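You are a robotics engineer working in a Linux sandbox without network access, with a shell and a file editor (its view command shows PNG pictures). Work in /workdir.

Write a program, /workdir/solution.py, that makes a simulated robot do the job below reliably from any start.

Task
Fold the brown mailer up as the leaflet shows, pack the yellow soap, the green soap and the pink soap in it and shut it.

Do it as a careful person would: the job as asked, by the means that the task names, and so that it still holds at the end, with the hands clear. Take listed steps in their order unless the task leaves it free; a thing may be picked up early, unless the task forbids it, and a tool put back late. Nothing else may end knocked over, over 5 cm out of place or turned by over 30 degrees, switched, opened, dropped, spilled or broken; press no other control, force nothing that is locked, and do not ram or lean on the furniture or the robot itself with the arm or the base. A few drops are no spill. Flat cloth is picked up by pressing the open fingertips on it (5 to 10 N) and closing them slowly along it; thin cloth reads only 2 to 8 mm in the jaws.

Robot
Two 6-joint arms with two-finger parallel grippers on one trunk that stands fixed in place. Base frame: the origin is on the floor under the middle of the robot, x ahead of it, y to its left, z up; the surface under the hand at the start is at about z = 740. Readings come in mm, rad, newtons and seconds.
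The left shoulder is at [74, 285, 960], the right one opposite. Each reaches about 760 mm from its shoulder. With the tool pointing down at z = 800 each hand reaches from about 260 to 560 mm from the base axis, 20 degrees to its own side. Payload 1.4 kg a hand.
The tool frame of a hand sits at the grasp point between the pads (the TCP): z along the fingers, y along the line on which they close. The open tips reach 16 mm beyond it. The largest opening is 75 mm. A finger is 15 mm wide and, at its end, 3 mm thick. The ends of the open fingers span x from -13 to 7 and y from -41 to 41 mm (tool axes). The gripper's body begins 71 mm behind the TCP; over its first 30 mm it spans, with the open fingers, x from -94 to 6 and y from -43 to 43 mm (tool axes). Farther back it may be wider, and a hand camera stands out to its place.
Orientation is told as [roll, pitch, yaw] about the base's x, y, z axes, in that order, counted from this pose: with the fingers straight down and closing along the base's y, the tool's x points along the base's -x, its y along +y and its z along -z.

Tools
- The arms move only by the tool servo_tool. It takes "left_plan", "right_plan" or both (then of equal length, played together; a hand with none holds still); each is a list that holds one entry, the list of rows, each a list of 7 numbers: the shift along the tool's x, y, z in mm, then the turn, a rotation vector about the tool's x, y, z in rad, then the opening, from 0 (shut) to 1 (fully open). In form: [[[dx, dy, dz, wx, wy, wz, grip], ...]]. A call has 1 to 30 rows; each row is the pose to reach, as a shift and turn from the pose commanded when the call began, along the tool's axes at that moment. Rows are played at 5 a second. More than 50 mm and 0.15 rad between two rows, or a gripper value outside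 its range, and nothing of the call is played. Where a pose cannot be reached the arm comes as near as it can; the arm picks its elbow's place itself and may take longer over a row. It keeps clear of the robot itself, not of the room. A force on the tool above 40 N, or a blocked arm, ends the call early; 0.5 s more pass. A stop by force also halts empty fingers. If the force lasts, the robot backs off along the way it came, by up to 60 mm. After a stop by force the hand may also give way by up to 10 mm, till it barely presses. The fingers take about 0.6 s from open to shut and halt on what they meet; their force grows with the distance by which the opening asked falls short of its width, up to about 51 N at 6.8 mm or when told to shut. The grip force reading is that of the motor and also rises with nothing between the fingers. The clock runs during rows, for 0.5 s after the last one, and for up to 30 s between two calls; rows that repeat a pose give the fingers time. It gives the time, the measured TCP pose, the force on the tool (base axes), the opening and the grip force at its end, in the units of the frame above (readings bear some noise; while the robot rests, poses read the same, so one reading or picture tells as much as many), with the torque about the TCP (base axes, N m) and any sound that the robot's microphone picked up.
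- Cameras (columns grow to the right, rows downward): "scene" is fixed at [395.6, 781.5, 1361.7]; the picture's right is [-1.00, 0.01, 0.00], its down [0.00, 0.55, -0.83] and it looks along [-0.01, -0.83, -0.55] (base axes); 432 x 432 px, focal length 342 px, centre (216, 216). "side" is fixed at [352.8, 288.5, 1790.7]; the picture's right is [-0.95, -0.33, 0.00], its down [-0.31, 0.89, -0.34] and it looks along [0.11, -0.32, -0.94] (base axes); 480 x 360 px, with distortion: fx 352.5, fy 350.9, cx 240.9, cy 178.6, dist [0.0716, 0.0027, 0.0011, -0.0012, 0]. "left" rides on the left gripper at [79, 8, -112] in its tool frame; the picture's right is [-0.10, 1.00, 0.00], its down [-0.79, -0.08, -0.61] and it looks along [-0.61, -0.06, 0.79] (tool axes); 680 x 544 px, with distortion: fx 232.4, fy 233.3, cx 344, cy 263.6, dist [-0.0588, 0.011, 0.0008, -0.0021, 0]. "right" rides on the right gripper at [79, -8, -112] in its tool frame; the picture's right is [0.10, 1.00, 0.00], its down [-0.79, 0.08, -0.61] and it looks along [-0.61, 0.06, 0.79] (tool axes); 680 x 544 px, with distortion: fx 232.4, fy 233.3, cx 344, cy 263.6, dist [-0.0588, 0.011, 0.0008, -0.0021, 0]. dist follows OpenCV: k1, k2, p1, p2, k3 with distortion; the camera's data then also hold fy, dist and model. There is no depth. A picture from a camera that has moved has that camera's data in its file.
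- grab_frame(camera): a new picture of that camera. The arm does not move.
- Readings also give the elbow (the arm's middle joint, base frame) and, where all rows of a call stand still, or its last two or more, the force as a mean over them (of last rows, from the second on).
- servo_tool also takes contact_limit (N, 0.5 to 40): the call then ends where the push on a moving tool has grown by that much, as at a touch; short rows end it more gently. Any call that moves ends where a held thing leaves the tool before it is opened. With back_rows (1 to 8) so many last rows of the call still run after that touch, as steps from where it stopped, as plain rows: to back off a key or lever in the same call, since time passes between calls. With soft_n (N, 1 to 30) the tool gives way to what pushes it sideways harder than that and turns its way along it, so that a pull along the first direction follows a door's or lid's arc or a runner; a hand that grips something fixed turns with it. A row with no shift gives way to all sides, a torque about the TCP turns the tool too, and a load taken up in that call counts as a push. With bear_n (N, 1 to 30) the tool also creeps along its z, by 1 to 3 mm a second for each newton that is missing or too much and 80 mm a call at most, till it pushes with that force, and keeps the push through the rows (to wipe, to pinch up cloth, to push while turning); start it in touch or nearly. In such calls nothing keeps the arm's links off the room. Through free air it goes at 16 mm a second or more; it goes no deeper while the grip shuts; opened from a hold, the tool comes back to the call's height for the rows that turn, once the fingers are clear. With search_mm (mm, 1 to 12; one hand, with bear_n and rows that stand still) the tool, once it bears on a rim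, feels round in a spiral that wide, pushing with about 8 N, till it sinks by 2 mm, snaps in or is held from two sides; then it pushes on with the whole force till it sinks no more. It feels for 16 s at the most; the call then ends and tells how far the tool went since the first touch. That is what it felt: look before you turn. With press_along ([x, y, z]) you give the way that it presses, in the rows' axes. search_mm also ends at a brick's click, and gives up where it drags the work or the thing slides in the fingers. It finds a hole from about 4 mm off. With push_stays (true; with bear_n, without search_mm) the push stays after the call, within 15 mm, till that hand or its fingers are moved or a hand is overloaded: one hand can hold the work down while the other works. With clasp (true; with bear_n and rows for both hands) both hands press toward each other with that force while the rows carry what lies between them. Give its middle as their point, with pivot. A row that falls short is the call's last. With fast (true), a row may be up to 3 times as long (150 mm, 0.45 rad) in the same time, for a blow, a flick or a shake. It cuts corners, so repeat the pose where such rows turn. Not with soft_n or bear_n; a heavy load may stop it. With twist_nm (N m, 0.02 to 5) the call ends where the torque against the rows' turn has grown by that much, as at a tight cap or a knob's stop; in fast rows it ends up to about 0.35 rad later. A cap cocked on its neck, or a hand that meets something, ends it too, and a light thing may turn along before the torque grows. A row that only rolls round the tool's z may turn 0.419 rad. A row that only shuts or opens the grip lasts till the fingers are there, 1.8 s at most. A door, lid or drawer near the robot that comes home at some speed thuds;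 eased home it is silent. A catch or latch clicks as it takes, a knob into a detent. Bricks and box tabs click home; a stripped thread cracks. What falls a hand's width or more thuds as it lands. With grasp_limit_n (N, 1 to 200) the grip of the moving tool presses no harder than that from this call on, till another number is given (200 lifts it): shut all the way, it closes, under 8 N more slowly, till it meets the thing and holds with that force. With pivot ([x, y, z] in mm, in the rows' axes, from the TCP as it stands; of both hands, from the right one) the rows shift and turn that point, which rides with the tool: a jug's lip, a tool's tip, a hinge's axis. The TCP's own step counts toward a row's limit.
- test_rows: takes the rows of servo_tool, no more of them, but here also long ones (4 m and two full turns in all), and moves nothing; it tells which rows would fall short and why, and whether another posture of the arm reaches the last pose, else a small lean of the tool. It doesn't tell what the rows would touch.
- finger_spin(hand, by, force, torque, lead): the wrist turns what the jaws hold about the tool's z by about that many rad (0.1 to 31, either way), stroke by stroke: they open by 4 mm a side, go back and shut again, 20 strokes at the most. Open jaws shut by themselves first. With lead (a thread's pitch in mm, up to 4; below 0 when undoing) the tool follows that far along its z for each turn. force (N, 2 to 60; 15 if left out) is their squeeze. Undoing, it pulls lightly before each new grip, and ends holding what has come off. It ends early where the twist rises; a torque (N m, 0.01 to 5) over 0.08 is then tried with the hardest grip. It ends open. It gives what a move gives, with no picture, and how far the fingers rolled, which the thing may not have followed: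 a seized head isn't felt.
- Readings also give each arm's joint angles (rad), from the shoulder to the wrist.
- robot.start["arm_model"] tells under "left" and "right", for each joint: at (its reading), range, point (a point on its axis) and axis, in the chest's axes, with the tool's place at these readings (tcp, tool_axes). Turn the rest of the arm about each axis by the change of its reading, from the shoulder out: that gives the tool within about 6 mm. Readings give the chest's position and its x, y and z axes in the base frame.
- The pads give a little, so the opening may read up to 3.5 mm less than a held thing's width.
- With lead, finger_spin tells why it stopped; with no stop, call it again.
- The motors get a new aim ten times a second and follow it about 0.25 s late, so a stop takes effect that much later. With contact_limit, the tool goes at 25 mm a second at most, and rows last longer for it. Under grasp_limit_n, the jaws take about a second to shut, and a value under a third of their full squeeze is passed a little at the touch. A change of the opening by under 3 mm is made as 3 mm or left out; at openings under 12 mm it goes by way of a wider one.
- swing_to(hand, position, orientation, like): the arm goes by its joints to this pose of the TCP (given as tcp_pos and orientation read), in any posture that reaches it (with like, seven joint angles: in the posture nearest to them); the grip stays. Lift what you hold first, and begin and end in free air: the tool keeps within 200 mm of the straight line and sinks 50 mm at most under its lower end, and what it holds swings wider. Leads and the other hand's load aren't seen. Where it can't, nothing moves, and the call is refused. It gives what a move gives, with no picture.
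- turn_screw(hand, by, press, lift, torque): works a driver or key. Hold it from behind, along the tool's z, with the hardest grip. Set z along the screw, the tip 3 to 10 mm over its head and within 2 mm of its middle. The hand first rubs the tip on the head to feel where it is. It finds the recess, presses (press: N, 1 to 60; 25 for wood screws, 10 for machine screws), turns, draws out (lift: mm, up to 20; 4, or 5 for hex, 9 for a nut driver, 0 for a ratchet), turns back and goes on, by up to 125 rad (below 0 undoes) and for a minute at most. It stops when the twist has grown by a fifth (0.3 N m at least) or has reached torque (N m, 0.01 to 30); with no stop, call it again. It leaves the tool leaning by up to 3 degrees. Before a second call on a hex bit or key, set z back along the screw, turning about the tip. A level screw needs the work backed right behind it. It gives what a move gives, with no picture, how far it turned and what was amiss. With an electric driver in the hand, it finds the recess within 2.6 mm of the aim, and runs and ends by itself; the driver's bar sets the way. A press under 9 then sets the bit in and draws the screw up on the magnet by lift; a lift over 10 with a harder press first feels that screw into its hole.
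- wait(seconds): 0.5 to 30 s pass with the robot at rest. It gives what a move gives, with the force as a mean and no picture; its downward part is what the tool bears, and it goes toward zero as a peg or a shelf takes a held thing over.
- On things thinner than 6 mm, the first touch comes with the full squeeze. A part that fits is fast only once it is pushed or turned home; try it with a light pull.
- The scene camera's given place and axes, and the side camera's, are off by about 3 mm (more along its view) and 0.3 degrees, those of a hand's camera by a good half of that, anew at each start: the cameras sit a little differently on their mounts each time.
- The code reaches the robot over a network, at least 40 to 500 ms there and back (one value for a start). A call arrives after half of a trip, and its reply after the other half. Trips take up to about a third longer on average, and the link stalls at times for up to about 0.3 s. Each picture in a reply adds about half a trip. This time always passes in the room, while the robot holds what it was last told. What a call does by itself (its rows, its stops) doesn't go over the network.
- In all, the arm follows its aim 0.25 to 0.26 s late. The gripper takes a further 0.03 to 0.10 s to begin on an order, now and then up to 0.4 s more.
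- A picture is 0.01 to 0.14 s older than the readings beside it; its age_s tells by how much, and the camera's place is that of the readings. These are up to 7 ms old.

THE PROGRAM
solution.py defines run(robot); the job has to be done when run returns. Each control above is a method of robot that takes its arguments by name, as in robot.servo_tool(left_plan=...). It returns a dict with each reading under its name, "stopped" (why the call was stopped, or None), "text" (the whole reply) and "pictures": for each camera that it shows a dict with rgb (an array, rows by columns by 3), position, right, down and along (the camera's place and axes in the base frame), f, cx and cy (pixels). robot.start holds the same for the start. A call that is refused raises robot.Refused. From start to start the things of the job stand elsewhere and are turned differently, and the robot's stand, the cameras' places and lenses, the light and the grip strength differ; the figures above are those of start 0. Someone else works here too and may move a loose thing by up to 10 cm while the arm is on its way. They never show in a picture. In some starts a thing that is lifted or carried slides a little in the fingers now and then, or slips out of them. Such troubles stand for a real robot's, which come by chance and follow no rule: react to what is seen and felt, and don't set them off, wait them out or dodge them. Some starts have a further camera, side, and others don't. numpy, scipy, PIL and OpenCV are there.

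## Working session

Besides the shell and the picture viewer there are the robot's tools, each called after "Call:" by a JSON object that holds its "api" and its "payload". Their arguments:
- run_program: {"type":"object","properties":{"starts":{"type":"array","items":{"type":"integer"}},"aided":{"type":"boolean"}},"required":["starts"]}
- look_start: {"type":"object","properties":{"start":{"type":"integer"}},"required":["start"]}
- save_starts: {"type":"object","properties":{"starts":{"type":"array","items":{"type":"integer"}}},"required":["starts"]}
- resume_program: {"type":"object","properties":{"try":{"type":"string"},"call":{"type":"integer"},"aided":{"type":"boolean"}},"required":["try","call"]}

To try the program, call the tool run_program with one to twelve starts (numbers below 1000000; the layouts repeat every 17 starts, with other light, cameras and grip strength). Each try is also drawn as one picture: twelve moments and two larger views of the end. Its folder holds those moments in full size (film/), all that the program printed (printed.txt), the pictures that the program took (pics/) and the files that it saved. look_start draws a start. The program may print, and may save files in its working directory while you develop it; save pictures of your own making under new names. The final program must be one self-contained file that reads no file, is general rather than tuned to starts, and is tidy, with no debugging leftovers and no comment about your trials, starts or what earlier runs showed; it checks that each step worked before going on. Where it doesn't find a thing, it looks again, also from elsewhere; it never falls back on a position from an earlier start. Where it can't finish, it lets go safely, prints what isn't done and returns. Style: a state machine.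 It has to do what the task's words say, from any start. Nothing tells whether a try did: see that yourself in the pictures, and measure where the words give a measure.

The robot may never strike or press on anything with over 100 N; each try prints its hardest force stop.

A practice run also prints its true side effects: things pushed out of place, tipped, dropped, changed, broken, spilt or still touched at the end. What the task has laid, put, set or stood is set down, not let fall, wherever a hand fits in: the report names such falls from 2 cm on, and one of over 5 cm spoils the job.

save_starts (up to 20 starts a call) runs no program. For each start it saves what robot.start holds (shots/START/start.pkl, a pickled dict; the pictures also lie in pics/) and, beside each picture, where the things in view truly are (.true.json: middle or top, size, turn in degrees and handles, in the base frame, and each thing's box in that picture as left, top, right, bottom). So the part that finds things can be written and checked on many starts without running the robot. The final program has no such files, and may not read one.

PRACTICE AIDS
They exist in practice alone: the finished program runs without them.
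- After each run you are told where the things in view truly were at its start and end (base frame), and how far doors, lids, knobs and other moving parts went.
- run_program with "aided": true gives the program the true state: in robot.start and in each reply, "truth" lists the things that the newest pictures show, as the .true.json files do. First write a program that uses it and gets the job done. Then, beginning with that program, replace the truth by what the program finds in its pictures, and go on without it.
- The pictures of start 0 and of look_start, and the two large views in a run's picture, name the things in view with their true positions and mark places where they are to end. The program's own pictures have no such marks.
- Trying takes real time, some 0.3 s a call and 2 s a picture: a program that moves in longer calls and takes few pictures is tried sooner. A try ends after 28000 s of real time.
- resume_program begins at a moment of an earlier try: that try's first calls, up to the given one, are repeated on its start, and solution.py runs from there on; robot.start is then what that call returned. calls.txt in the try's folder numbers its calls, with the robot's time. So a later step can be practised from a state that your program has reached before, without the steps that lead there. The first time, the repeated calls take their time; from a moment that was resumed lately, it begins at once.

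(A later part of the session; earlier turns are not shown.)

```bash
cd /workdir && sed -n 330,660p src/p6_job.py
```

```text
            self.model.expect(('front_ear', hand), -12, 8)

    def fold_front_ear(self, side):
        """One hand holds the front wall upright, and the other pushes an ear round."""
        ear, wall = ('front_ear', side), self.model.angle('front')
        self.move(-side, on_front_wall(90, 80), on_front_wall(wall, 42), grip=40)
        self.look(-side)
        self.move(-side, on_front_wall(wall), step=15)
        self.jaws(-side, 0)
        self.move(-side, on_front_wall(91))
        self.carry_home(-side)
        self.move(-side, Way(self.held(-side), force=-10 * EZ))
        self.model.expect('front', 91, 3)
        first = min(self.model.angle(ear), 60) - 28
        self.move(side, at_front_ear(first, z=110), at_front_ear(first, z=74), grip=0)
        self.look(side, slid=5)
        self.move(side, at_front_ear(first), *(at_front_ear(a, np.interp(a, (-20, 150), (0, 4)))
                                               for a in np.linspace(first, 149, 14)), step=14)
        self.arms.wait(5)
        self.move(side, at_front_ear(125, 1), at_front_ear(95), at_front_ear(75), at_front_ear(75, z=100), step=20)
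        self.model.expect(ear, 85, 25)
        self.let_go(-side, distance=60)

    # ---- side walls

    def hold_back_wall(self, side):
        """Takes the back wall by an ear, and stands it nearly upright."""
        def grip(angle):
            return on_back_ear(angle, angle - 42, 17, 36)

        now = self.model.angle('back')
        self.move(side, backed(on_back_ear(now, 15, 17, 36), 60), backed(on_back_ear(now, 6, 17, 36), 36), grip=34)
        self.look(side)
        now = self.model.angle('back')
        self.move(side, grip(now), step=15)
        self.jaws(side, 0)
        self.carry_home(side)
        self.move(side, *(shifted(grip(angle), z=-1) for angle in np.linspace(now, 84, 7)), step=14)
        self.model.expect('back', 82, 6)
        self.look(side, slid=5, free=False)

    def hold_side_wall(self, side):
        self.move(side, roller((78, 110), grip=34, y=-35), roller((78, 76), grip=34, y=-22))
        self.look(side)
        self.move(side, roller((78, 30), grip=34), step=20)
        self.jaws(side, 0)
        self.carry_home(side)

    def roll_side_wall(self, side):
        """One hand tips the mailer; the other gets under the side strip, and rolls it over the ears."""
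        first = not self.model.locked
        (self.hold_back_wall if first else self.hold_side_wall)(-side)
        self.move(side, roller((250, 100), 40, 10), roller((250, 45), 40, 10))
        self.look(side, slid=5)
        holding = self.held(-side)
        self.move(-side, about(FLOOR_EDGE, EY, 14) @ holding, step=12)
        self.move(side, roller((245, 22), 40, 10), roller((205, 18), 40, 10), step=20)
        self.move(-side, Way(holding, force=-8 * EZ), step=12)
        self.move(side, *(roller(under_strip(a, a / 5, a / 5, 40), *rest)
                          for a, *rest in ((20, 40, 15, 0), (32, 35, 22, 0), (45, 30, 28, 30), (60, 25, 28, 60))), step=14)
        self.expect_strip(side, 66, 7, 6, 7)
        self.look(side, slid=5, tipped=1)
        self.move(side, roller(under_strip(73, 14, 16, 42), 25, grip=66), roller(under_strip(82, 18, 30, 42), 25, grip=66),
                  roller(under_strip(88, 22, 45, 40), 27, grip=64), roller(under_strip(90, 25, 62, 40), 27, grip=60),
                  step=14, contact_limit=16)
        self.expect_strip(side, 90, 60, 14, 8)
        self.look(side, slid=4, tipped=1)
        if first:
            upright = about(BACK_CREASE, EX, np.clip(91 - self.model.angle('back'), 0, 14)) @ self.held(-side)
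            self.move(-side, Way(upright, force=-8 * EZ), step=8)
            self.model.expect('back', 90, 3)
        self.move(side, roller((56, 53), 16, grip=52), roller((58, 40), 8, grip=46), roller((62, 26), 3, grip=40),
                  roller((70, 19), grip=32), roller((80, 17), grip=22), roller((87, 18), grip=14), step=14, contact_limit=20)
        self.expect_strip(side, 90, 72, 100, 8)
        for _ in range(4):
            self.move(side, roller((90, 19), grip=10), grip=0, hold=3, grasp_limit_n=200)
            self.move(side, self.held(side), shifted(self.held(side), z=-13), grip=0, step=4, hold=1,
                      grasp_limit_n=8, may_stop=True)
            if 'heard: click' in self.arms.heard:
                self.model.lock(side)
                break
            self.jaws(side, 16, grasp_limit_n=200)
        self.jaws(BOTH, 34, grasp_limit_n=200)
        self.move(BOTH, lambda hand: [backed(self.real(hand), 75)], step=25)
        if ('outer', side) not in self.model.locked:
            raise Trouble('the tabs did not click')

    def expect_strip(self, side, outer, top, inner, sd):
        for name, angle in (('outer', outer), ('top', top), ('inner', inner)):
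            self.model.expect((name, side), angle, sd)

    # ---- soaps

    def hand_for(self, soap):
        return RIGHT if soap[1, 3] < self.home[1, 3] else LEFT

    def ease_at(self, soap, lean):
        side = self.hand_for(soap)
        return min(ease(side, self.model.as_read(side, soap @ on_soap(lean, z))) for z in (0, 45))

    def crowds(self, soap, room=280):
        """Whether a soap lies where the blank or a hand will be."""
        x, y = soap[:2, 3]
        return np.hypot(x - np.clip(x, self.first_home[0, 3], self.home[0, 3]), y - self.home[1, 3]) < room

    def awkward(self, soap, margin):
        """Whether a soap can't be taken with the grip that packing needs."""
        return self.ease_at(soap, self.SOAP_LEAN) < margin

    def find_soap(self, name):
        """Looks for a soap with the fixed cameras, then with the hands from several places."""
        self.note_soaps(self.fixed_views())
        lookouts = [Way(from_front((60, -10, 150), 10, 5)), Way(from_side((250, 0, 190)), place=on_table(340, 0)),
                    Way(from_front((320, 0, 190), 0, 5), place=on_table(400, 0))]
        for way in lookouts:
            for side in BOTH:
                if name not in self.soaps.keys() | self.packed.keys():
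                    self.move(side, way)
                    self.note_soaps([self.snap(side)])
                    self.move(side, Way(READY, place=self.home))

    def take(self, name, lean):
        """Grips a soap that lies on the mat. Returns the hand, and the pose in which the soap lay."""
        soap = self.soaps[name]
        side = self.hand_for(soap)
        for z, y in ((120, 15), (45, 0), (45, 0), (45, 0)):
            self.move(side, Way(on_soap(lean, z, y), place=soap), grip=WIDEST)
            aim, soap = soap, self.see_soap(side, name, soap)
            if self.hand_for(soap) != side or self.ease_at(soap, lean) < 0:
                raise Trouble(f'the {name} soap lies elsewhere now')
            if z < 100 and apart(aim, soap)[0] < 12:
                break
        self.move(side, Way(on_soap(lean), place=soap), step=15, contact_limit=15, may_stop=True)
        if np.max(np.divide(apart(soap, self.see_soap(side, name, soap)), (10, 15))) > 1:
            raise Trouble(f'the {name} soap has moved')
        self.move(side, self.held(side), grip=0, hold=2, grasp_limit_n=10)
        del self.soaps[name]
        if not self.holds_soap(side):
            raise Trouble(f'the {name} soap is not in the fingers')
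        self.load[side] = [apply(inv(on_soap(lean)), SOAP_CORNERS * 1.15)]
        return side, soap

    def see_soap(self, side, name, near):
        """A soap's pose from a hand's camera: of its two like ones, that which is turned about as `near` is."""
        self.arms.wait(0.5)
        self.arms.settle(side)
        self.meant[side] = self.arms.goal[side]
        del self.soaps[name]
        self.soaps |= find_soaps(self.snap(side), [name], self.model.place)
        if name not in self.soaps:
            raise Trouble(f'the {name} soap is not where it was')
        return min(both_ways(self.soaps[name]), key=lambda soap: apart(soap, near)[1])

    def holds_soap(self, side):
        return 36 < self.arms.width(side) < 47

    def move_soap(self, name):
        """Moves a soap to free mat, where it is out of the way and easy to take."""
        views = self.fixed_views() + [self.snap(side) for side in BOTH]
        self.note_soaps(views)
        soap, lean = max(((soap, lean) for soap in both_ways(self.soaps[name]) for lean in (0, 8, 16, 27)),
                         key=lambda grip: min(self.ease_at(*grip), 15) + 3 * grip[0][0, 1] - grip[1] / 20)
        side = self.hand_for(soap)
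        spots = [on_table(x, -side * y, z=TABLE) for x in range(340, 561, 15) for y in range(270, 430, 12)]
        spots = [spot for spot in spots if not self.crowds(spot, 302) and not self.awkward(spot, 22)]

        def merit(spot):
            others = [apart(spot, other)[0] for key, other in self.soaps.items() if key != name]
            free = max(on_mat(views, *spot[:2, 3], 55, 50) + 0.3 * (apart(spot, soap)[0] < 60), 0.5)
            return min(free, 0.95) + min([*others, 110]) / 100 - apart(spot, soap)[0] / 2000

        spot = max(spots, key=merit)
        self.soaps[name] = soap
        side, start = self.take(name, lean)
        spot[2, 3] = start[2, 3]
        high = 22 if all(apart(start, other)[0] > apart(start, spot)[0] + 90 for other in self.soaps.values()) else 32
        self.move(side, Way(on_soap(lean, high), place=start), Way(on_soap(lean, high), place=spot), step=25)
        self.move(side, Way(on_soap(lean, -6), place=spot), step=10, contact_limit=8, may_stop=True)
        self.load.clear()
        self.jaws(side, WIDEST, grasp_limit_n=200)
        self.rise(side, 130)
        self.note_soaps([self.snap(side)])

    def pack(self, name):
        """Sets a soap down in the third of the mailer that is most free."""
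        side, start = self.take(name, self.SOAP_LEAN)
        slot = max((1, 0, -1), key=lambda slot: min([45, *(abs(53 * slot * side - x) for x in self.packed.values())]))
        lean = -10 * slot

        def above(z, y=0):
            return shifted(pose(turn(EY, lean)) @ on_soap(self.SOAP_LEAN), 53 * slot, 4 + y, HALF + 0.35 * abs(lean) + z)

        aside = max(0, 160 - 53 * slot)
        self.move(side, Way(on_soap(self.SOAP_LEAN, 22), place=start), shifted(above(25, -25), x=aside + 30),
                  shifted(above(85, -25), x=aside), above(85, -20), above(72, -6), step=30)
        self.look(side)
        self.move(side, above(30), above(-3), step=15, contact_limit=8, may_stop=True)
        if not self.holds_soap(side) or apply(self.real(side), TIP)[2] > 32:
            raise Trouble(f'the {name} soap did not go in')
        self.load.clear()
        self.jaws(side, 50)
        self.move(side, above(30), above(70, -8), above(110, -25))
        self.note_soaps([self.snap(side)])

    # ---- the lid

    def crease_wings(self):
        """Takes the lid by both wings, and creases one after the other."""
        def wings(right, left):
            self.move(BOTH, lambda side: [shifted(on_wing(angle), z=-1) for angle in (right if side == RIGHT else left)])

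        now = {side: self.model.angle(('wing', side)) for side in BOTH}
        self.move(BOTH, lambda side: [shifted(backed(on_wing(now[side]), 85), y=-25), backed(on_wing(now[side]), 52)], grip=40)
        self.look(BOTH)
        self.move(BOTH, lambda side: [on_wing(now[side])], step=18)
        self.jaws(BOTH, 0)
        self.carry_home(BOTH)
        wings(np.linspace(now[RIGHT], 120, 11), np.linspace(now[LEFT], 35, 11))
        self.arms.wait(2)
        wings(np.linspace(120, 35, 9), np.linspace(35, 120, 9))
        self.arms.wait(2)
        wings(np.linspace(35, 62, 6), np.linspace(120, 62, 6))
        for side in BOTH:
            self.model.expect(('wing', side), 60, 12)
        self.let_go(BOTH, distance=70)

    def crease_tuck(self):
        """The left hand holds the lid by a wing, and the right one turns the tuck."""
        wing, lid, tuck = (self.model.angle(name) for name in (('wing', LEFT), 'lid', 'tuck'))
        self.move(BOTH, lambda side: [backed(on_tuck(lid, tuck) if side == RIGHT else on_wing(wing, lid), d) for d in (85, 60)], grip=40)
        self.look(BOTH)
        wing, lid, tuck = (self.model.angle(name) for name in (('wing', LEFT), 'lid', 'tuck'))

        def bend(angles, **options):
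            self.move(BOTH, lambda side: [on_tuck(*pair) if side == RIGHT else shifted(on_wing(wing, pair[0]), z=-1)
                                          for pair in angles], **options)

        bend([(lid, tuck)], step=20)
        self.jaws(BOTH, 0)
        bend(np.linspace((lid, tuck), (-30, 112), 11), step=25)
        self.arms.wait(3)
        bend([(-20, 95), (-10, 75), (0, 62)], step=25)
        self.model.expect('lid', 0, 7)
        self.model.expect('tuck', 58, 12)
        self.let_go(BOTH, distance=70)

    def put_wings_in(self):
        """Both hands squeeze the wings in and lower the lid between the side walls; then one creases the lid."""
        lid, tuck = self.model.angle('lid'), self.model.angle('tuck')
        self.move(BOTH, round_wing(lid, tuck, 160, 26, 75, 20), round_wing(lid, tuck, 124, 26, 64, 12))
        self.look(BOTH)
        lid, tuck = self.model.angle('lid'), self.model.angle('tuck')
        self.move(BOTH, round_wing(lid, tuck, 105, 30, 64, 10), round_wing(lid, tuck, 88, 33, 64, 6), step=10)
        for side in BOTH:
            self.model.expect(('wing', side), 92, 7)
        self.look(BOTH)
        self.move(BOTH, *(round_wing(angle, tuck + bend, 87, 32, 62, clear) for angle, bend, clear
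                          in ((lid + 2, 4, -2), (12, 10, -3), (25, 14, -3.5), (42, 16, -3.5))), step=12)
        self.model.expect('lid', 42, 9)
        self.model.expect('tuck', tuck + 12, 9)
        self.move(RIGHT, shifted(self.held(RIGHT), 10, -8, 14), shifted(self.held(RIGHT), 10, -25, 30))
        self.move(RIGHT, poke(on_lid(42, 84, 15) + 35 * EZ, 18, 10))
        self.look(RIGHT, slid=6)
        self.move(RIGHT, poke(on_lid(40, 84, 15), 18, 10), poke(on_lid(48, 84, 15), 18, 10), step=10)
        self.move(LEFT, shifted(self.held(LEFT), 20, z=10), shifted(self.held(LEFT), 110, -20, 40))
        self.move(RIGHT, *(poke(on_lid(angle, 84, 15), 18, 10) for angle in np.linspace(52, 78, 5)), step=10, contact_limit=20)
        self.arms.wait(3)
        self.move(RIGHT, *(poke(on_lid(angle, 84, 15), 18, 10) for angle in (65, 55, 45)),
                  poke(on_lid(42, 84, 15) + 35 * EZ, 18, 10), step=15)
        self.model.expect('lid', 46, 10)
        self.model.expect('tuck', tuck, 9)

    def put_tuck_in(self):
        """The left hand backs the mailer, and the right one draws the tuck in behind the front wall."""
        def backing(y, z):
            return poke((0, WALL_Y + y, WALL_HEIGHT + z), 48, -12)

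        def at_tuck(lid, tuck, away, clear=0):
            return fork(*apply(tuck_frame(lid, tuck), (0, HALF + clear, 42))[1:], away)

        self.move(RIGHT, poke((30, -85, 160), 15, 25))
        self.move(LEFT, shifted(backing(22, 45).pose, x=60), backing(22, 15), grip=0)
        self.look(LEFT)
        self.move(LEFT, backing(16, -14), backing(4, -14), step=15)
        self.move(RIGHT, at_tuck(self.model.angle('lid'), self.model.angle('tuck'), 25, 22), grip=50)
        self.look(RIGHT)
        lid, tuck = self.model.angle('lid'), self.model.angle('tuck')
        self.move(RIGHT, at_tuck(lid, tuck + 5, 25), at_tuck(49, 82, 25), at_tuck(50, 98, 22), step=8, contact_limit=22)
        self.model.expect('lid', 54, 7)
        self.model.expect('tuck', 100, 8)
        self.look(RIGHT, slid=6)
        self.move(RIGHT, at_tuck(50, 110, 20), fork(-37.5, 84, 15), fork(-39.5, 78, 13), step=8, contact_limit=22)
        self.model.expect('lid', 58, 6)
        self.model.expect('tuck', 117, 7)
        self.look(RIGHT, slid=5)
        self.move(RIGHT, fork(-41.5, 72, 12), fork(-48.5, 71, 10), step=8, contact_limit=22)
        self.move(LEFT, *(shifted(self.held(LEFT), *shift) for shift in ((0, 15, 5), (60, 20, 60), (160, -20, 80))))
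        self.move(RIGHT, fork(-52.5, 73, 8, 55), fork(-60.5, 75, 4, 58), step=8)
        self.move(RIGHT, shifted(self.held(RIGHT), y=-12, z=70), step=20)
        self.model.expect('lid', 58, 10)
        self.model.expect('tuck', 95, 20)

    def press_home(self):
        lid = self.model.angle('lid')
        self.move(RIGHT, poke(on_lid(lid, 82) + 50 * EZ, 12, 8), poke(on_lid(lid, 82) + 20 * EZ, 12, 8))
        self.look(RIGHT)
        self.move(RIGHT, *(poke(on_lid(angle, 82), 12, 8) for angle in np.linspace(lid, 90, 4)),
                  poke(on_lid(90, 82, clear=-8), 12, 8), step=8, hold=2, contact_limit=20, may_stop=True)
        self.rise(RIGHT, 150)
        self.model.expect('lid', 86, 9)
        self.model.expect('tuck', 92, 6)


def run(robot):
    Job(robot).run()
```

```bash
cd /workdir && cat src/p3_sight.py
```

```text
# ---------------------------------------------------------------------------------------- pictures

SOAP_SIZE = vec(42, 64, 17)
SOAP_CORNERS = np.array([(x, y, z) for x in (-0.5, 0.5) for y in (-0.5, 0.5) for z in (0, 1)]) * SOAP_SIZE
SOAP_HUES = {'yellow': (33, 75, 0.33), 'green': (90, 175, 0.2), 'pink': (300, 372, 0.17)}  # and the least saturation


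class View:
    """A picture and its camera. `place` is the camera's pose, and `side` names the hand that carries it."""

    def __init__(self, picture, side=None):
        self.side = side
        self.place = pose(orthonormal(np.array([picture[k] for k in ('right', 'down', 'along')]).T), picture['position'])
        self.focal = vec(picture['f'], picture.get('fy', picture['f']))
        self.centre = vec(picture['cx'], picture['cy'])
        self.lens = np.array(picture.get('dist', np.zeros(5)), float)
        self.colour = cv2.GaussianBlur(picture['rgb'].astype(np.float32), (0, 0), 0.6)
        self.hidden = np.zeros(self.colour.shape[:2], np.uint8)
        red, green, blue = np.moveaxis(self.colour, 2, 0)
        self.hue, saturation, value = np.moveaxis(cv2.cvtColor(self.colour / 255, cv2.COLOR_RGB2HSV), 2, 0)
        self.saturation = saturation * (value > 0.1)
        total = red + blue + 12
        self.mat = (blue - red > 0.07 * total) & (green - blue < 0.03 * total)
        self.card = (self.hue > 15) & (self.hue < 62) & (self.saturation > 0.2)
        self.pale = (saturation < 0.25) & (value > 0.15) & ~self.mat

    @property
    def eye(self):
        return self.place[:3, 3]

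    def coloured(self, name):
        """Where the picture has a soap's colour."""
        low, high, least = SOAP_HUES[name]
        return ((self.hue - low) % 360 < high - low) & (self.saturation > least) & (self.hidden == 0)

    def depth(self, points):
        return (points - self.eye) @ self.place[:3, 2]

    def project(self, points):
        seen = (points - self.eye) @ self.place[:3, :3]
        x, y = np.moveaxis(seen[..., :2] / np.maximum(seen[..., 2:], 1e-3), -1, 0)
        k1, k2, p1, p2, k3 = self.lens
        r2 = np.minimum(x * x + y * y, 9)
        k = 1 + r2 * (k1 + r2 * (k2 + r2 * k3))
        bent = [x * k + 2 * p1 * x * y + p2 * (r2 + 2 * x * x), y * k + p1 * (r2 + 2 * y * y) + 2 * p2 * x * y]
        return np.stack(bent, -1) * self.focal + self.centre

    def spread_out(self, mask, grid):
        """A mask of the picture as it lies on these points."""
        ahead = self.depth(grid) > 0.45 * norm(grid - self.eye, axis=-1)
        return sample(mask.astype(np.float32), self.project(grid)) * ahead

    def flatten(self, pixels):
        """Pixels as points of the plane one unit in front of the camera."""
        matrix = np.array([(self.focal[0], 0, self.centre[0]), (0, self.focal[1], self.centre[1]), (0, 0, 1)])
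        pixels = np.asarray(pixels, float).reshape(-1, 1, 2)
        return cv2.undistortPointsIter(pixels, matrix, self.lens, None, None, (3, 20, 1e-6)).reshape(-1, 2)

    def on_plane(self, pixels, height):
        rays = np.insert(self.flatten(pixels), 2, 1, axis=1) @ self.place[:3, :3].T
        return self.eye + rays * ((height - self.eye[2]) / np.minimum(rays[:, 2:], -0.01))

    def hide(self, solids):
        """Marks what these convex solids cover as not seen."""
        layer = np.zeros_like(self.hidden)
        for corners in solids:
            corners = corners[self.depth(corners) > 5]
            if len(corners) > 2:
                pixels = np.clip(self.project(corners), -2000, 3000).astype(np.int32)
                cv2.fillConvexPoly(layer, cv2.convexHull(pixels), 1)
        self.hidden |= cv2.dilate(layer, np.ones((5, 5), np.uint8))
        for mask in (self.mat, self.card, self.pale):
            mask &= self.hidden == 0

    def gradient(self, points, normals):
        """How far each point's image moves along its normal for a millimetre along each axis."""
        moved = self.project(points + 0.1 * np.eye(3)[:, None]) - self.project(points)
        return 10 * (moved * normals).sum(2).T

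    def normals(self, points, along, out):
        """Where edges lie in the picture, their normals there (toward `out`), and the pixels to a millimetre."""
        pixels = self.project(points)
        tangent = self.project(points + along) - pixels
        scale = norm(tangent, axis=1)
        normals = tangent[:, ::-1] * (1, -1) / np.maximum(scale, 1e-6)[:, None]
        return pixels, normals * np.sign(dots(self.project(points + 0.2 * out) - pixels, normals))[:, None], scale


def dots(a, b):
    return (a * b).sum(-1)


def sample(image, pixels, outside=0):
    pixels = pixels.astype(np.float32)
    return cv2.remap(image, pixels[..., 0], pixels[..., 1], cv2.INTER_LINEAR, borderValue=outside)


def nominal_mount(side):
    axes = [(0.0977 * side, -0.787, -0.6092), (0.9952, 0.0771 * side, 0.0598 * side), (0, -0.6122, 0.7907)]
    return pose(orthonormal(np.array(axes)), (79, -8 * side, -112))


def find_mount(view, width):
    """The hand camera's pose on its gripper, from the outline of the open fingers; and the share of that seen."""
    outer_z, inner_z = np.arange(12, -45, -4.0), np.arange(10, -22, -4.0)
    outer_y = np.interp(-outer_z, (-12, 8, 12, 44), (2.88, 6.45, 7.25, 20.66))
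    inner_x = (-9.2, -12.9, -16.3, -19.1, -21.7, -24.1, -26.5, -29.4)
    edges = []
    for s in (-1, 1):
        y = s * width / 2 - 0.2
        edges += [((6.8, y + s * thick, z), (0, s * slope, 1), (0, s, 0))
                  for z, thick, slope in zip(outer_z, outer_y, np.gradient(outer_y, outer_z))]
        edges += [((x, y, z), (0.8, 0, 1), -EX) for x, z in zip(inner_x, inner_z)]
        edges += [((6.3, y + s * 1.1, 15.4), EY, EZ)] * 2
    points, along, out = np.moveaxis(np.array(edges, float), 1, 0)
    view.place, shift = nominal_mount(view.side), np.zeros(3)
    for reach in (7, 4, 2):
        pixels, normals, _ = view.normals(points, along / 2, out)
        steps = np.arange(-reach - 2, reach + 2.01, 0.1)
        light = sample(view.colour.sum(2), pixels[:, None] + normals[:, None] * steps[:, None])
        rise = gaussian_filter1d(light, 6, axis=1, order=1)[:, 20:-20] * 10
        offset, clarity = steps[20:-20][rise.argmax(1)], np.clip(rise.max(1) / 40, 0, 1) ** 2
        J, change = -view.gradient(points, normals), np.zeros(3)
        for softness in (3, 2, 1, 0.5, 0.5):
            weight = clarity / (1 + ((offset - J @ change) / softness) ** 2)
            change = np.linalg.solve(J.T * weight @ J + 0.02 * np.eye(3), J.T @ (weight * offset) - 0.02 * shift)
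        shift += change
        view.place = shifted(view.place, *change)
    return view.place, weight.mean()


def mesh(xs, ys, z):
    return np.stack(np.meshgrid(xs, ys, [z], indexing='ij'), -1)[:, :, 0]


def mean_under(image, stencil):
    return cv2.filter2D(image, -1, (stencil / stencil.sum()).astype(np.float32), borderType=cv2.BORDER_CONSTANT)


def find_blank(views):
    """The flat blank's pose from any pictures of the table, and how well it fits (1 at best)."""
    grid = mesh(np.arange(-100, 1000, 4.0), np.arange(-600, 600, 4.0), TABLE + 2)
    card = sum(view.spread_out(view.card, grid) for view in views)
    mat = sum(view.spread_out(view.mat, grid) for view in views)
    card, mat = (card, mat) / np.maximum(card + mat, 1)
    stencil, found = mesh(*[np.arange(-312, 313, 4.0)] * 2, 0), []
    for yaw in range(-180, 180, 4):
        inside = (panel_at(stencil @ turn(EZ, yaw)) != 255).astype(np.float32)
        ring = cv2.dilate(inside, np.ones((9, 9))) - inside
        score = mean_under(card - 2 * mat, inside) + mean_under(mat - card, ring)
        best = np.unravel_index(score.argmax(), score.shape)
        found.append((on_table(*grid[best][:2], yaw), score[best] / 2))
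    return max(found, key=lambda item: item[1])


def on_mat(views, x, y, half_x, half_y):
    """The share of the table round (x, y) that some picture shows as bare mat."""
    grid = mesh(x + np.arange(-half_x, half_x + 1, 5), y + np.arange(-half_y, half_y + 1, 5), TABLE)
    return np.max([view.spread_out(view.mat, grid) for view in views], axis=0).mean()


def both_ways(soap):
    return soap, soap @ pose(turn(EZ, 180))


def in_mailer(place, points):
    return (np.abs(apply(inv(place), points)[..., :2]) < (EAR_X, WALL_Y)).all(-1)


def spot_soap(view, name, place):
    """The likeliest pose for a soap on the mat or in the mailer at `place`, and how well it fits (1 at best).

    A soap is known by its two coloured ends and the pale label between them.
    """
    grid = mesh(np.arange(180, 760, 3.0), np.arange(-560, 560, 3.0), TABLE + SOAP_SIZE[2])
    ends, label, mat = (view.spread_out(mask, grid) for mask in (view.coloured(name), view.pale, view.mat))
    mat = np.maximum(mat, in_mailer(place, grid))
    stencil, found = mesh(*[np.arange(-60, 61, 3.0)] * 2, 0), []
    for yaw in range(-180, 0, 10):
        x, y, _ = np.moveaxis(stencil @ turn(EZ, yaw), -1, 0)
        score = mean_under(label * (1 - ends), (np.abs(x) < 19) & (np.abs(y) < 17))
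        for end in (-27, 27):
            score *= mean_under(ends, (np.abs(x) < 19) & (np.abs(y - end) < 4))
        ring = np.abs(np.maximum(np.abs(x) - 21, np.abs(y) - 32) - 12) < 6
        score = np.cbrt(np.abs(score)) * np.minimum(1, 0.2 + 2 * mean_under(mat, ring))
        best = np.unravel_index(score.argmax(), score.shape)
        found.append((on_table(*grid[best][:2], yaw, TABLE), score[best]))
    return max(found, key=lambda item: item[1])


def fit_soap(view, guess):
    """A soap's pose (origin under its middle, y pointing away), from where its outline meets the mat."""
    near = np.zeros_like(view.hidden)
    cv2.fillConvexPoly(near, cv2.convexHull(view.project(apply(guess, SOAP_CORNERS * (1.3, 1.2, 1.2))).astype(np.int32)), 1)
    body = cv2.morphologyEx((~view.mat).astype(np.uint8), cv2.MORPH_OPEN, np.ones((3, 3))) & near
    rims = cv2.findContours(body, cv2.RETR_EXTERNAL, cv2.CHAIN_APPROX_NONE)[0]
    rim = max(rims, key=len, default=np.zeros((0, 1, 2), int))[:, 0]
    rim = rim[cv2.dilate(view.mat.astype(np.uint8), np.ones((3, 3)))[rim[:, 1], rim[:, 0]] > 0]
    if len(rim) < 20:
        return guess
    flat, distance, to_camera = view.flatten(rim[::1 + len(rim) // 100]), norm(guess[:3, 3] - view.eye), inv(view.place)

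    def place(x):
        return pose(rotv(vec(x[4], x[5], 0) * 0.02) @ rotv(EZ * x[2] * 0.02) @ guess[:3, :3], guess[:3, 3] + x[[0, 1, 3]])

    def misfit(x):
        corners = apply(to_camera @ place(x), SOAP_CORNERS)
        sides = ConvexHull(corners[:, :2] / corners[:, 2:]).equations
        doubt = (5, 5, 5, 3, 0.5, 0.5) if view.side else (5, 5, 5, 0.1, 0.02, 0.02)
        return np.r_[(flat @ sides[:, :2].T + sides[:, 2]).max(1) * distance, x / doubt]

    soap = place(least_squares(misfit, np.zeros(6), loss='soft_l1', max_nfev=30).x)
    return max(both_ways(soap), key=lambda way: way[0, 1])


def find_soaps(view, names, place):
    """The poses of those of the named soaps that a picture shows."""
    spots = {name: spot_soap(view, name, place) for name in names}
    return {name: fit_soap(view, guess) for name, (guess, fit) in spots.items() if fit > 0.68}


# ------------------------------------------------------------------------------ following the mailer

Edges = namedtuple('Edges', 'panel point pixel normal offset weight')


def visible_rim(view, frames, shown):
    """Of the rim samples in `shown`, those that a camera should see: cut edges, and creases that are bent.

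    Returns their panels, places, pixels, normals and scales, whether card lies beyond them, and
    whether the picture is sure to get darker across them.
    """
    own, other = frames[RIM_PANEL], frames[RIM_NEXT]
    point = np.einsum('nij,nj->ni', own[:, :3, :3], RIM_POINT) + own[:, :3, 3]
    out, onward = (np.einsum('nij,nj->ni', frame[:, :3, :3], RIM_OUT) for frame in (own, other))
    along, distance = np.cross(own[:, :3, 2], out), norm(view.eye - point, axis=1)
    sight = (view.eye - point) / distance[:, None]
    facing, other_facing = dots(own[:, :3, 2], sight), dots(other[:, :3, 2], sight)
    face, other_face = own[:, :3, 2] * np.sign(facing)[:, None], other[:, :3, 2] * np.sign(other_facing)[:, None]
    crease, bend = RIM_NEXT != RIM_PANEL, dots(out, onward)
    outline = crease & (facing * other_facing < 0)
    in_front = outline & (dots(onward, face) > 0)  # the panel beyond the crease hides this one
    face[in_front], facing[in_front], out[in_front] = other_face[in_front], other_facing[in_front], -onward[in_front]
    both_seen, brow = crease & ~outline, np.cross(along, sight)
    brow *= (np.sign(dots(brow, out)) / np.maximum(norm(brow, axis=1), 0.01))[:, None]
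    mitre = (face + other_face) / np.clip(1 + dots(face, other_face), 1, 2)[:, None]
    point = point + HALF * np.where(outline[:, None], brow, np.where(both_seen[:, None], mitre, face))

    def hits(points):
        t = cast(frames, view.eye, points)
        t[RIM_PANEL, np.arange(len(points))] = t[RIM_NEXT, np.arange(len(points))] = np.inf
        return t.min(0)

    pixel, normal, scale = view.normals(point, along, out)
    good = shown & (hits(point) > 1 - 1 / distance) & (np.abs(facing) > 0.12) & (scale > 0.12)
    good &= (view.depth(point) > 0.4 * distance) & (pixel > 3).all(1) & (pixel + 4 < view.hidden.shape[::-1]).all(1)
    good &= ~crease | np.where(outline, bend < cos(12), (bend < cos(30)) & (np.abs(other_facing) > 0.2) & (RIM_PANEL != 0))
    on_card = np.isfinite(hits(point + 5 * out)) | both_seen | ((RIM_PANEL == 0) & ~crease)
    cut_shows = ~crease & (dots(out, sight) * view.focal[0] / distance * 2 * HALF > 0.8)
    return [a[good] for a in (RIM_PANEL, point, pixel, normal, scale, on_card, cut_shows)]


def find_edges(view, frames, shown, reach):
    """For each visible edge of the model, the four likeliest edges of the picture within `reach` pixels."""
    panel, point, pixel, normal, scale, on_card, cut_shows = visible_rim(view, frames, shown)
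    if not len(panel):
        return Edges(panel, point, pixel, normal, np.zeros((0, 4)), np.zeros((0, 4)))
    steps = np.arange(-reach - 4, reach + 4.01, 0.5)
    line = pixel[:, None] + normal[:, None] * steps[:, None]
    aside = (normal[:, ::-1] * (-1, 1) * np.clip(scale, 0.6, 2)[:, None])[:, None]
    colour = sum(sample(view.colour, line + k * aside) for k in (-1, 0, 1)) / 3
    red, blue = colour[..., 0], colour[..., 2]
    warmth = (red - blue) / (red + blue + 20)
    level = np.maximum(red[:, 3:-13], red[:, 13:-3]) + 25
    drop, chill = (-2 * gaussian_filter1d(tone, 1.2, axis=1, order=1)[:, 8:-8] / level
                   for tone in (red - 0.35 * blue, 0.55 * (red - blue)))
    to_mat = np.clip((0.02 - np.minimum(warmth[:, 13:-3], warmth[:, 16:])) / 0.08, 0, 1)
    score = np.where(on_card[:, None], np.where(cut_shows[:, None], drop, 0.7 * np.abs(drop)),
                     np.maximum(drop, chill) * (0.4 + 1.6 * to_mat))
    score = score * np.clip((warmth[:, 3:-13] - 0.03) / 0.08, 0, 1)
    free = cv2.dilate(sample(view.hidden, line, 1), np.ones((1, 9)))[:, 8:-8] == 0
    peak = np.zeros_like(free)
    peak[:, 1:-1] = (score[:, 1:-1] >= score[:, :-2]) & (score[:, 1:-1] > score[:, 2:])
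    score = np.sqrt(np.clip(score / 0.15, 0, 1)) * (free & peak & (score > 0.02))
    best, seen = np.argsort(-score, axis=1)[:, :4], free[:, free.shape[1] // 2]
    return Edges(*(a[seen] for a in (panel, point, pixel, normal, steps[8:-8][best], np.take_along_axis(score, best, 1))))


def cover(view, frames):
    """The areas in square mm of card and of mat in the picture where the model has card."""
    mask = np.zeros(view.hidden[::4, ::4].shape, np.uint8)
    for frame, outline in zip(frames, OUTLINE):
        corners = apply(frame, outline)
        corners = corners[view.depth(corners) > 0.3 * norm(corners - view.eye, axis=1)]
        if len(corners) > 2:
            cv2.fillPoly(mask, [np.round(view.project(corners) * 4).astype(np.int32)], 1, shift=4)
    mask = cv2.erode(mask, np.ones((2, 2))) > 0
    cell = (4 * norm(frames[0, :3, 3] - view.eye) / view.focal[0]) ** 2
    return view.card[::4, ::4][mask].sum() * cell, view.mat[::4, ::4][mask].sum() * cell


class Model:
    """What is known of the mailer and of the hands' true places, with its covariance.

    The state holds the mailer's place and its turn about x, y and z, the creases' angles, and for each
    arm two errors of its readings: one that stays (an offset at each joint, and a shift of the whole arm),
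    and one that comes and goes as the arm moves (a shift and a turn in the tool's frame).
    """

    CREASES = slice(6, 6 + COUNT)
    STEADY = {RIGHT: np.arange(9) + 6 + COUNT, LEFT: np.arange(9) + 15 + COUNT}
    PASSING = {RIGHT: np.arange(6) + 24 + COUNT, LEFT: np.arange(6) + 30 + COUNT}
    STEADY_SD, PASSING_SD = vec(0.6, 0.6, 0.9, 3.5, 3, 3.5, 4, 4, 4), vec(2, 2, 1.6, 0.6, 0.6, 0.5)

    def __init__(self, place):
        self.state = np.zeros(36 + COUNT)
        self.spread = np.diag(np.r_[np.ones(6 + COUNT), [*self.STEADY_SD] * 2, [*self.PASSING_SD] * 2] ** 2)
        for side in BOTH:  # in mid reach, the shift about cancels what the offsets do to the fingertips
            tie = np.eye(len(self.state))
            moves = arm_rates(side, pose(TOOL_DOWN, (400, -200 * side, 820)), np.zeros(3))[0]
            tie[np.ix_(self.STEADY[side][6:], self.STEADY[side][:6])] = -rad(moves.T)
            self.spread = tie @ self.spread @ tie.T
        self.spread[6, 6] = 1e-6
        self.first_spread = self.spread.copy()
        self.shown = np.ones(len(RIM_POINT), bool)
        self.locked = {}
        self.agreement, self.score, self.strain = {}, 0.0, 0.0
        self.put(place, 5, 2)
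        self.loosen(0, 0.5)

    def copy(self):
        return copy.deepcopy(self)

    @property
    def place(self):
        return pose(rotv(rad(vec(*self.state[3:5], 0))) @ turn(EZ, self.state[5]), self.state[:3])

    @property
    def frames(self):
        return panel_frames(self.place, self.state[self.CREASES])

    def angle(self, name):
        return self.state[6 + INDEX[name]]

    def doubt(self, name):
        return np.sqrt(self.spread[6 + INDEX[name], 6 + INDEX[name]])

    def errors(self, side):
        steady, passing = self.state[self.STEADY[side]], self.state[self.PASSING[side]]
        return pose(None, steady[6:]), rad(steady[:6]), pose(rotv(rad(passing[3:])), passing[:3])

    def truly(self, side, reading):
        """Where a tool truly is that reads this pose."""
        shift, offsets, passing = self.errors(side)
        return shift @ arm_bent(side, reading, offsets) @ passing

    def as_read(self, side, T):
        """What a tool reads that is truly at this pose."""
        shift, offsets, passing = self.errors(side)
        return arm_bent(side, inv(shift) @ T @ inv(passing), -offsets)

    def reset(self, index, value, sd):
        self.state[index], self.spread[index], self.spread[:, index] = value, 0, 0
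        self.spread[index, index] = np.square(sd)

    def expect(self, name, angle, sd=6):
        self.reset(6 + INDEX[name], angle, sd)

    def put(self, place, shift_sd, turn_sd):
        self.reset([0, 1, 5], (*place[:2, 3], yaw_of(place)), (shift_sd, shift_sd, turn_sd))

    def lock(self, side):
        """A side wall has clicked home: its creases stay as they are, and its ears are out of sight."""
        self.locked |= {'front': 90, 'back': 90, ('front_ear', side): 91, ('back_ear', side): 91,
                        ('outer', side): 89.6, ('top', side): 81.5, ('inner', side): 98.5}
        for ear in (INDEX['front_ear', side], INDEX['back_ear', side]):
            self.shown &= (RIM_PANEL != ear) & (RIM_NEXT != ear)
        self.loosen(0, 0.5)

    def cover_floor(self):
        """Soaps hide the foot of the walls from within."""
        self.shown &= ((RIM_PANEL != 0) | (RIM_NEXT != 0)) & (np.abs(RIM_POINT[:, 0]) < 212)

    def hand_moved(self, side, amount):
        """The passing error fades, and a new one takes its place; `amount` is about 1 for a long move."""
        index, kept = self.PASSING[side], np.exp(-amount)
        self.state[index] *= kept
        self.spread[index] *= kept
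        self.spread[:, index] *= kept
        self.spread[index, index] += (1 - kept ** 2) * self.PASSING_SD ** 2

    def loosen(self, slid, tipped):
        """Allows for what may have happened since the last look: a slide in mm, and a tilt in degrees."""
        index = [0, 1, 5]
        self.spread[index, index] += vec(slid, slid, 0.4 * slid) ** 2
        self.reset([2, 3, 4], (TABLE + HALF, 0, 0), (1.2 * tipped, tipped, tipped))
        index = np.arange(7, 6 + COUNT)
        self.spread[index, index] += np.clip(36 - self.spread[index, index], 0, 2.25)
        for name, angle in self.locked.items():
            self.expect(name, angle, 1)
        for side in BOTH:
            self.hand_moved(side, 0.02)
            self.unlearn(side, 0.004)

    def unlearn(self, side, share):
        """Doubts a hand's steady error again, by this share of the doubt that there was at first."""
        block = np.ix_(self.STEADY[side], self.STEADY[side])
        self.spread[block] += share * self.first_spread[block]

    def aim(self, view):
        """Puts a hand's camera where the model has it."""
        view.place = self.truly(view.side, view.reading) @ view.mount

    def jacobian(self, view, frames, edges):
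        """How the edges move across the picture, in pixels for a unit of each part of the state."""
        pull, J = view.gradient(edges.point, edges.normal), np.zeros((len(edges.point), len(self.state)))
        axes = np.einsum('kij,kj->ki', frames[:, :3, :3], AXIS)
        pivots = np.einsum('kij,kj->ki', frames[:, :3, :3], PIVOT) + frames[:, :3, 3]
        hand = self.truly(view.side, view.reading)
        moves, turns = arm_rates(view.side, view.reading, np.zeros(3))
        twist = np.cross(edges.point - hand[:3, 3], pull)
        J[:, :3], J[:, 3:6] = pull, rad(np.cross(edges.point - self.state[:3], pull))
        J[:, self.CREASES] = rad(dots(np.cross(edges.point[:, None] - pivots, pull[:, None]), axes)) * MOVES[edges.panel]
        J[:, self.STEADY[view.side]] = -np.hstack([rad(pull @ moves.T + twist @ turns.T), pull])
        J[:, self.PASSING[view.side]] = -np.hstack([pull @ hand[:3, :3], rad(twist) @ hand[:3, :3]])
        return J

    def fitted(self, views, reaches, start=None):
        """The model after these pictures: fitted to their edges from `start`, within ever fewer pixels."""
        new, certainty = self.copy(), np.linalg.inv(self.spread)
        new.state = (self.state if start is None else start).copy()
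        for reach in reaches:
            frames, rows = new.frames, []
            for view in views:
                new.aim(view)
                edges = find_edges(view, frames, self.shown, reach)
                rows.append((new.jacobian(view, frames, edges), edges.offset, edges.weight))
            J, offset, weight = (np.vstack(part) for part in zip(*rows))
            change = np.zeros(len(self.state))
            for width in np.geomspace(0.7 * reach, max(0.8, 0.2 * reach), 6):
                likeness = weight * np.exp(-0.5 * ((offset - (J @ change)[:, None]) / width) ** 2)
                share = weight * likeness / (likeness.sum(1, keepdims=True) + 0.15) / max(4, width ** 2)
                new.spread = np.linalg.inv(J.T * share.sum(1) @ J + certainty)
                change = new.spread @ (J.T @ dots(share, offset) + certainty @ (self.state - new.state))
            new.state += change
        new.judge(views)
        strain = new.state - self.state
        new.strain = strain @ certainty @ strain
        new.score -= 0.5 * new.strain
        return new

    def judge(self, views):
        """Scores the model against pictures, by its edges and by the card and the mat under its outline."""
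        frames, self.agreement, self.score = self.frames, {}, 0.0
        for view in views:
            self.aim(view)
            edges = find_edges(view, frames, self.shown, 3)
            found, sought = (edges.weight * (np.abs(edges.offset) <= 1.5)).max(1, initial=0).sum(), len(edges.panel)
            card, mat = cover(view, frames)
            self.score += found - 0.35 * sought + (card - 2 * mat) / 400
            self.agreement[view.side] = found / (sought + 10) - 2 * mat / (card + mat + 1)

    def updated(self, views):
        """The best fit to these pictures, tried from several places and from several angles of each doubtful crease."""
        def better(best, start, reaches=(10, 6, 4, 3)):
            return max(best, self.fitted(views, reaches, start), key=lambda model: model.score)

        best = better(self.fitted(views, (24, 16, 10, 6, 4, 3)), self.state)
        for i in (0, 1, 5):
            for sign in (-1.6, 1.6):
                best = better(best, self.state + sign * self.spread[i] / np.sqrt(self.spread[i, i]))
        for name, i in INDEX.items():
            if self.doubt(name) > 8:
                step = 6 if name in ('back', 'lid') else 14
                for angle in self.angle(name) + np.arange(-2.2 * self.doubt(name), 2.2 * self.doubt(name), step):
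                    if -30 < angle < 175 and abs(angle - best.angle(name)) > step / 2:
                        best = better(best, np.where(np.arange(len(self.state)) == 6 + i, angle, best.state))
        return better(best, best.state, (6, 4, 3))

    def strayed(self, views, side):
        """The best fit to these pictures if one hand may be unusually far from its reading."""
        wide, index = self.copy(), self.PASSING[side]
        wide.spread[index, index] += (5 * self.PASSING_SD) ** 2
        wide.unlearn(side, 0.3)
        starts = [wide.state + sign * wide.spread[i] / np.sqrt(wide.spread[i, i]) for i in index[:5] for sign in (-2, 2)]
        return max((wide.fitted(views, (24, 16, 10, 6, 4, 3), start) for start in starts), key=lambda model: model.score)

    def moved(self, views):
        """The best fit to these pictures if the mailer may have been moved by as much as 12 cm."""
        for view in views:
            self.aim(view)
        frames, centre = inv(self.place) @ self.frames, self.state[[0, 1, 5]]

        def covered(spot):
            return sum(np.dot(cover(view, on_table(*spot) @ frames), (1, -1)) for view in views)

        spots = [centre + (x, y, yaw) for x in range(-120, 121, 30) for y in range(-120, 121, 30) for yaw in (-24, 0, 24)]
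        fits = []
        for spot in sorted(spots, key=covered)[-3:]:
            for size in (1, 1, 0.5, 0.5, 0.25, 0.25):
                spot = max([spot, *(spot + size * np.vstack([np.eye(3), -np.eye(3)]) * (16, 16, 9))], key=covered)
            moved = self.copy()
            moved.put(on_table(*spot), 10, 5)
            fits.append(moved.updated(views))
        return max(fits, key=lambda model: model.score)
```

```bash
cd /workdir && cat dev/o.sh build.sh dev/ed.py dev/sum.sh; cat solution.py; ls dev; ls runs | tail -20
```

```text
#!/bin/bash
# usage: o.sh RUN_START CALL STEPS [TRACE...]  (RUN_START '-' for a whole try)
python3 - "$@" <<'PY'
import sys,json
r,c,n,*t=sys.argv[1:]
o=dict(steps=int(n),trace=[x for x in t if x.isupper() and x[0]!='-'],stop=[x[1:] for x in t if x[0]=='-'],halt=0 if 'nohalt' in t else 1)
if r!='-': o['resume']=f'/workdir/runs/{r}/s{int(c):03d}.pkl'
for x in t:
    if x.startswith('exp'): o['exp']=x
json.dump(o,open('/workdir/dev/opts.json','w'))
PY
/workdir/build.sh
#!/bin/bash
# joins the parts; "final" writes the self-contained solution.py, anything else keeps the development stub
cd /workdir; cat src/p[0-9]*.py > dev/prog.py
if [ "$1" = final ]; then cp dev/prog.py solution.py; else cp dev/stub.py solution.py; fi
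"""ed(part, start_marker, end_marker, new) replaces from start_marker up to (not including) end_marker; rep(part, old, new)."""
import glob
def _p(n): return glob.glob(f'/workdir/src/p{n}_*.py')[0]
def ed(n,a,b,new):
    s=open(_p(n)).read(); assert s.count(a)==1,(s.count(a),a); i=s.index(a); j=s.index(b,i+1) if b else len(s); open(_p(n),'w').write(s[:i]+new+s[j:])
def rep(n,old,new,count=1):
    s=open(_p(n)).read(); assert s.count(old)==count,(s.count(old),old); open(_p(n),'w').write(s.replace(old,new))
#!/bin/bash
# usage: sum.sh RUN [full]  - one line a state
for d in /workdir/runs/$1_start*; do echo "--- $(basename $d)"
if [ -n "$2" ]; then cat $d/log.txt; else
python3 - $d <<'PY'
import sys,re
L=open(sys.argv[1]+'/log.txt').read().split('\n'); out=''; 
for l in L:
    if l.startswith('=='): m=re.match(r'== (\w+) \[(.*)\] call (\d+)',l); out+=f"\n{m[1]} {m[2]} c{m[3]}"
    elif l.startswith('  survey'): out+=' -> '+re.search(r'v\d+',l)[0]+' '+l[l.rindex(' ag'):][1:]
    elif l.startswith('     >'): out+=' |'+l[6:70] if 'was asked' not in l and 'force on the tool changed' not in l else ' |touch'
    elif not l.startswith('  ') or l.startswith(('  !!','   box','  File','    ')) and not l.startswith('     L'): out+=' '+l.strip()
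print(out.strip())
PY
fi; done
import sys; sys.path.insert(0,'/workdir/dev')
import harness
def run(robot): harness.run(robot)
__pycache__
clear.pkl
core.py
dbg.py
dry.py
dry2.py
ed.py
errs.pkl
exp.py
exp2.py
exp3.py
exp_home.py
harness.py
job.py
lab.py
last.sh
lid.sh
log.txt
model.py
o.sh
ops.py
opts.json
outline.py
pics.py
plan.py
prog.py
see.py
show.py
st_a.pkl
st_b.pkl
st_c.pkl
st_d.pkl
st_e.pkl
st_f.pkl
st_g.pkl
st_h.pkl
st_i.pkl
st_j.pkl
st_k.pkl
st_l.pkl
st_m.pkl
st_n.pkl
st_o.pkl
st_p.pkl
st_q.pkl
st_r.pkl
st_s.pkl
st_t.pkl
st_u.pkl
st_v.pkl
stub.py
sum.sh
t1.py
t10.py
t11.py
t12.py
t13.py
t14.py
t15.py
t16.py
t17.py
t18.py
t19.py
t2.py
t20.py
t21.py
t22.py
t23.py
t3.py
t4.py
t5.py
t6.py
t7.py
t8.py
t9.py
track.py
u1.py
u10.py
u11.py
u12.py
u13.py
u2.py
u3.py
u4.py
u5.py
u6.py
u7.py
u8.py
u9.py
vs.py
082_start2
082_start7
083_start11
083_start5
083_start7
084_start7
085_start0
086_start3
087_start3
088_start3
089_start3
090_start3
091_start3
092_start3
093_start3
094_start3
095_start3
096_start3
097_start3
098_start3
```

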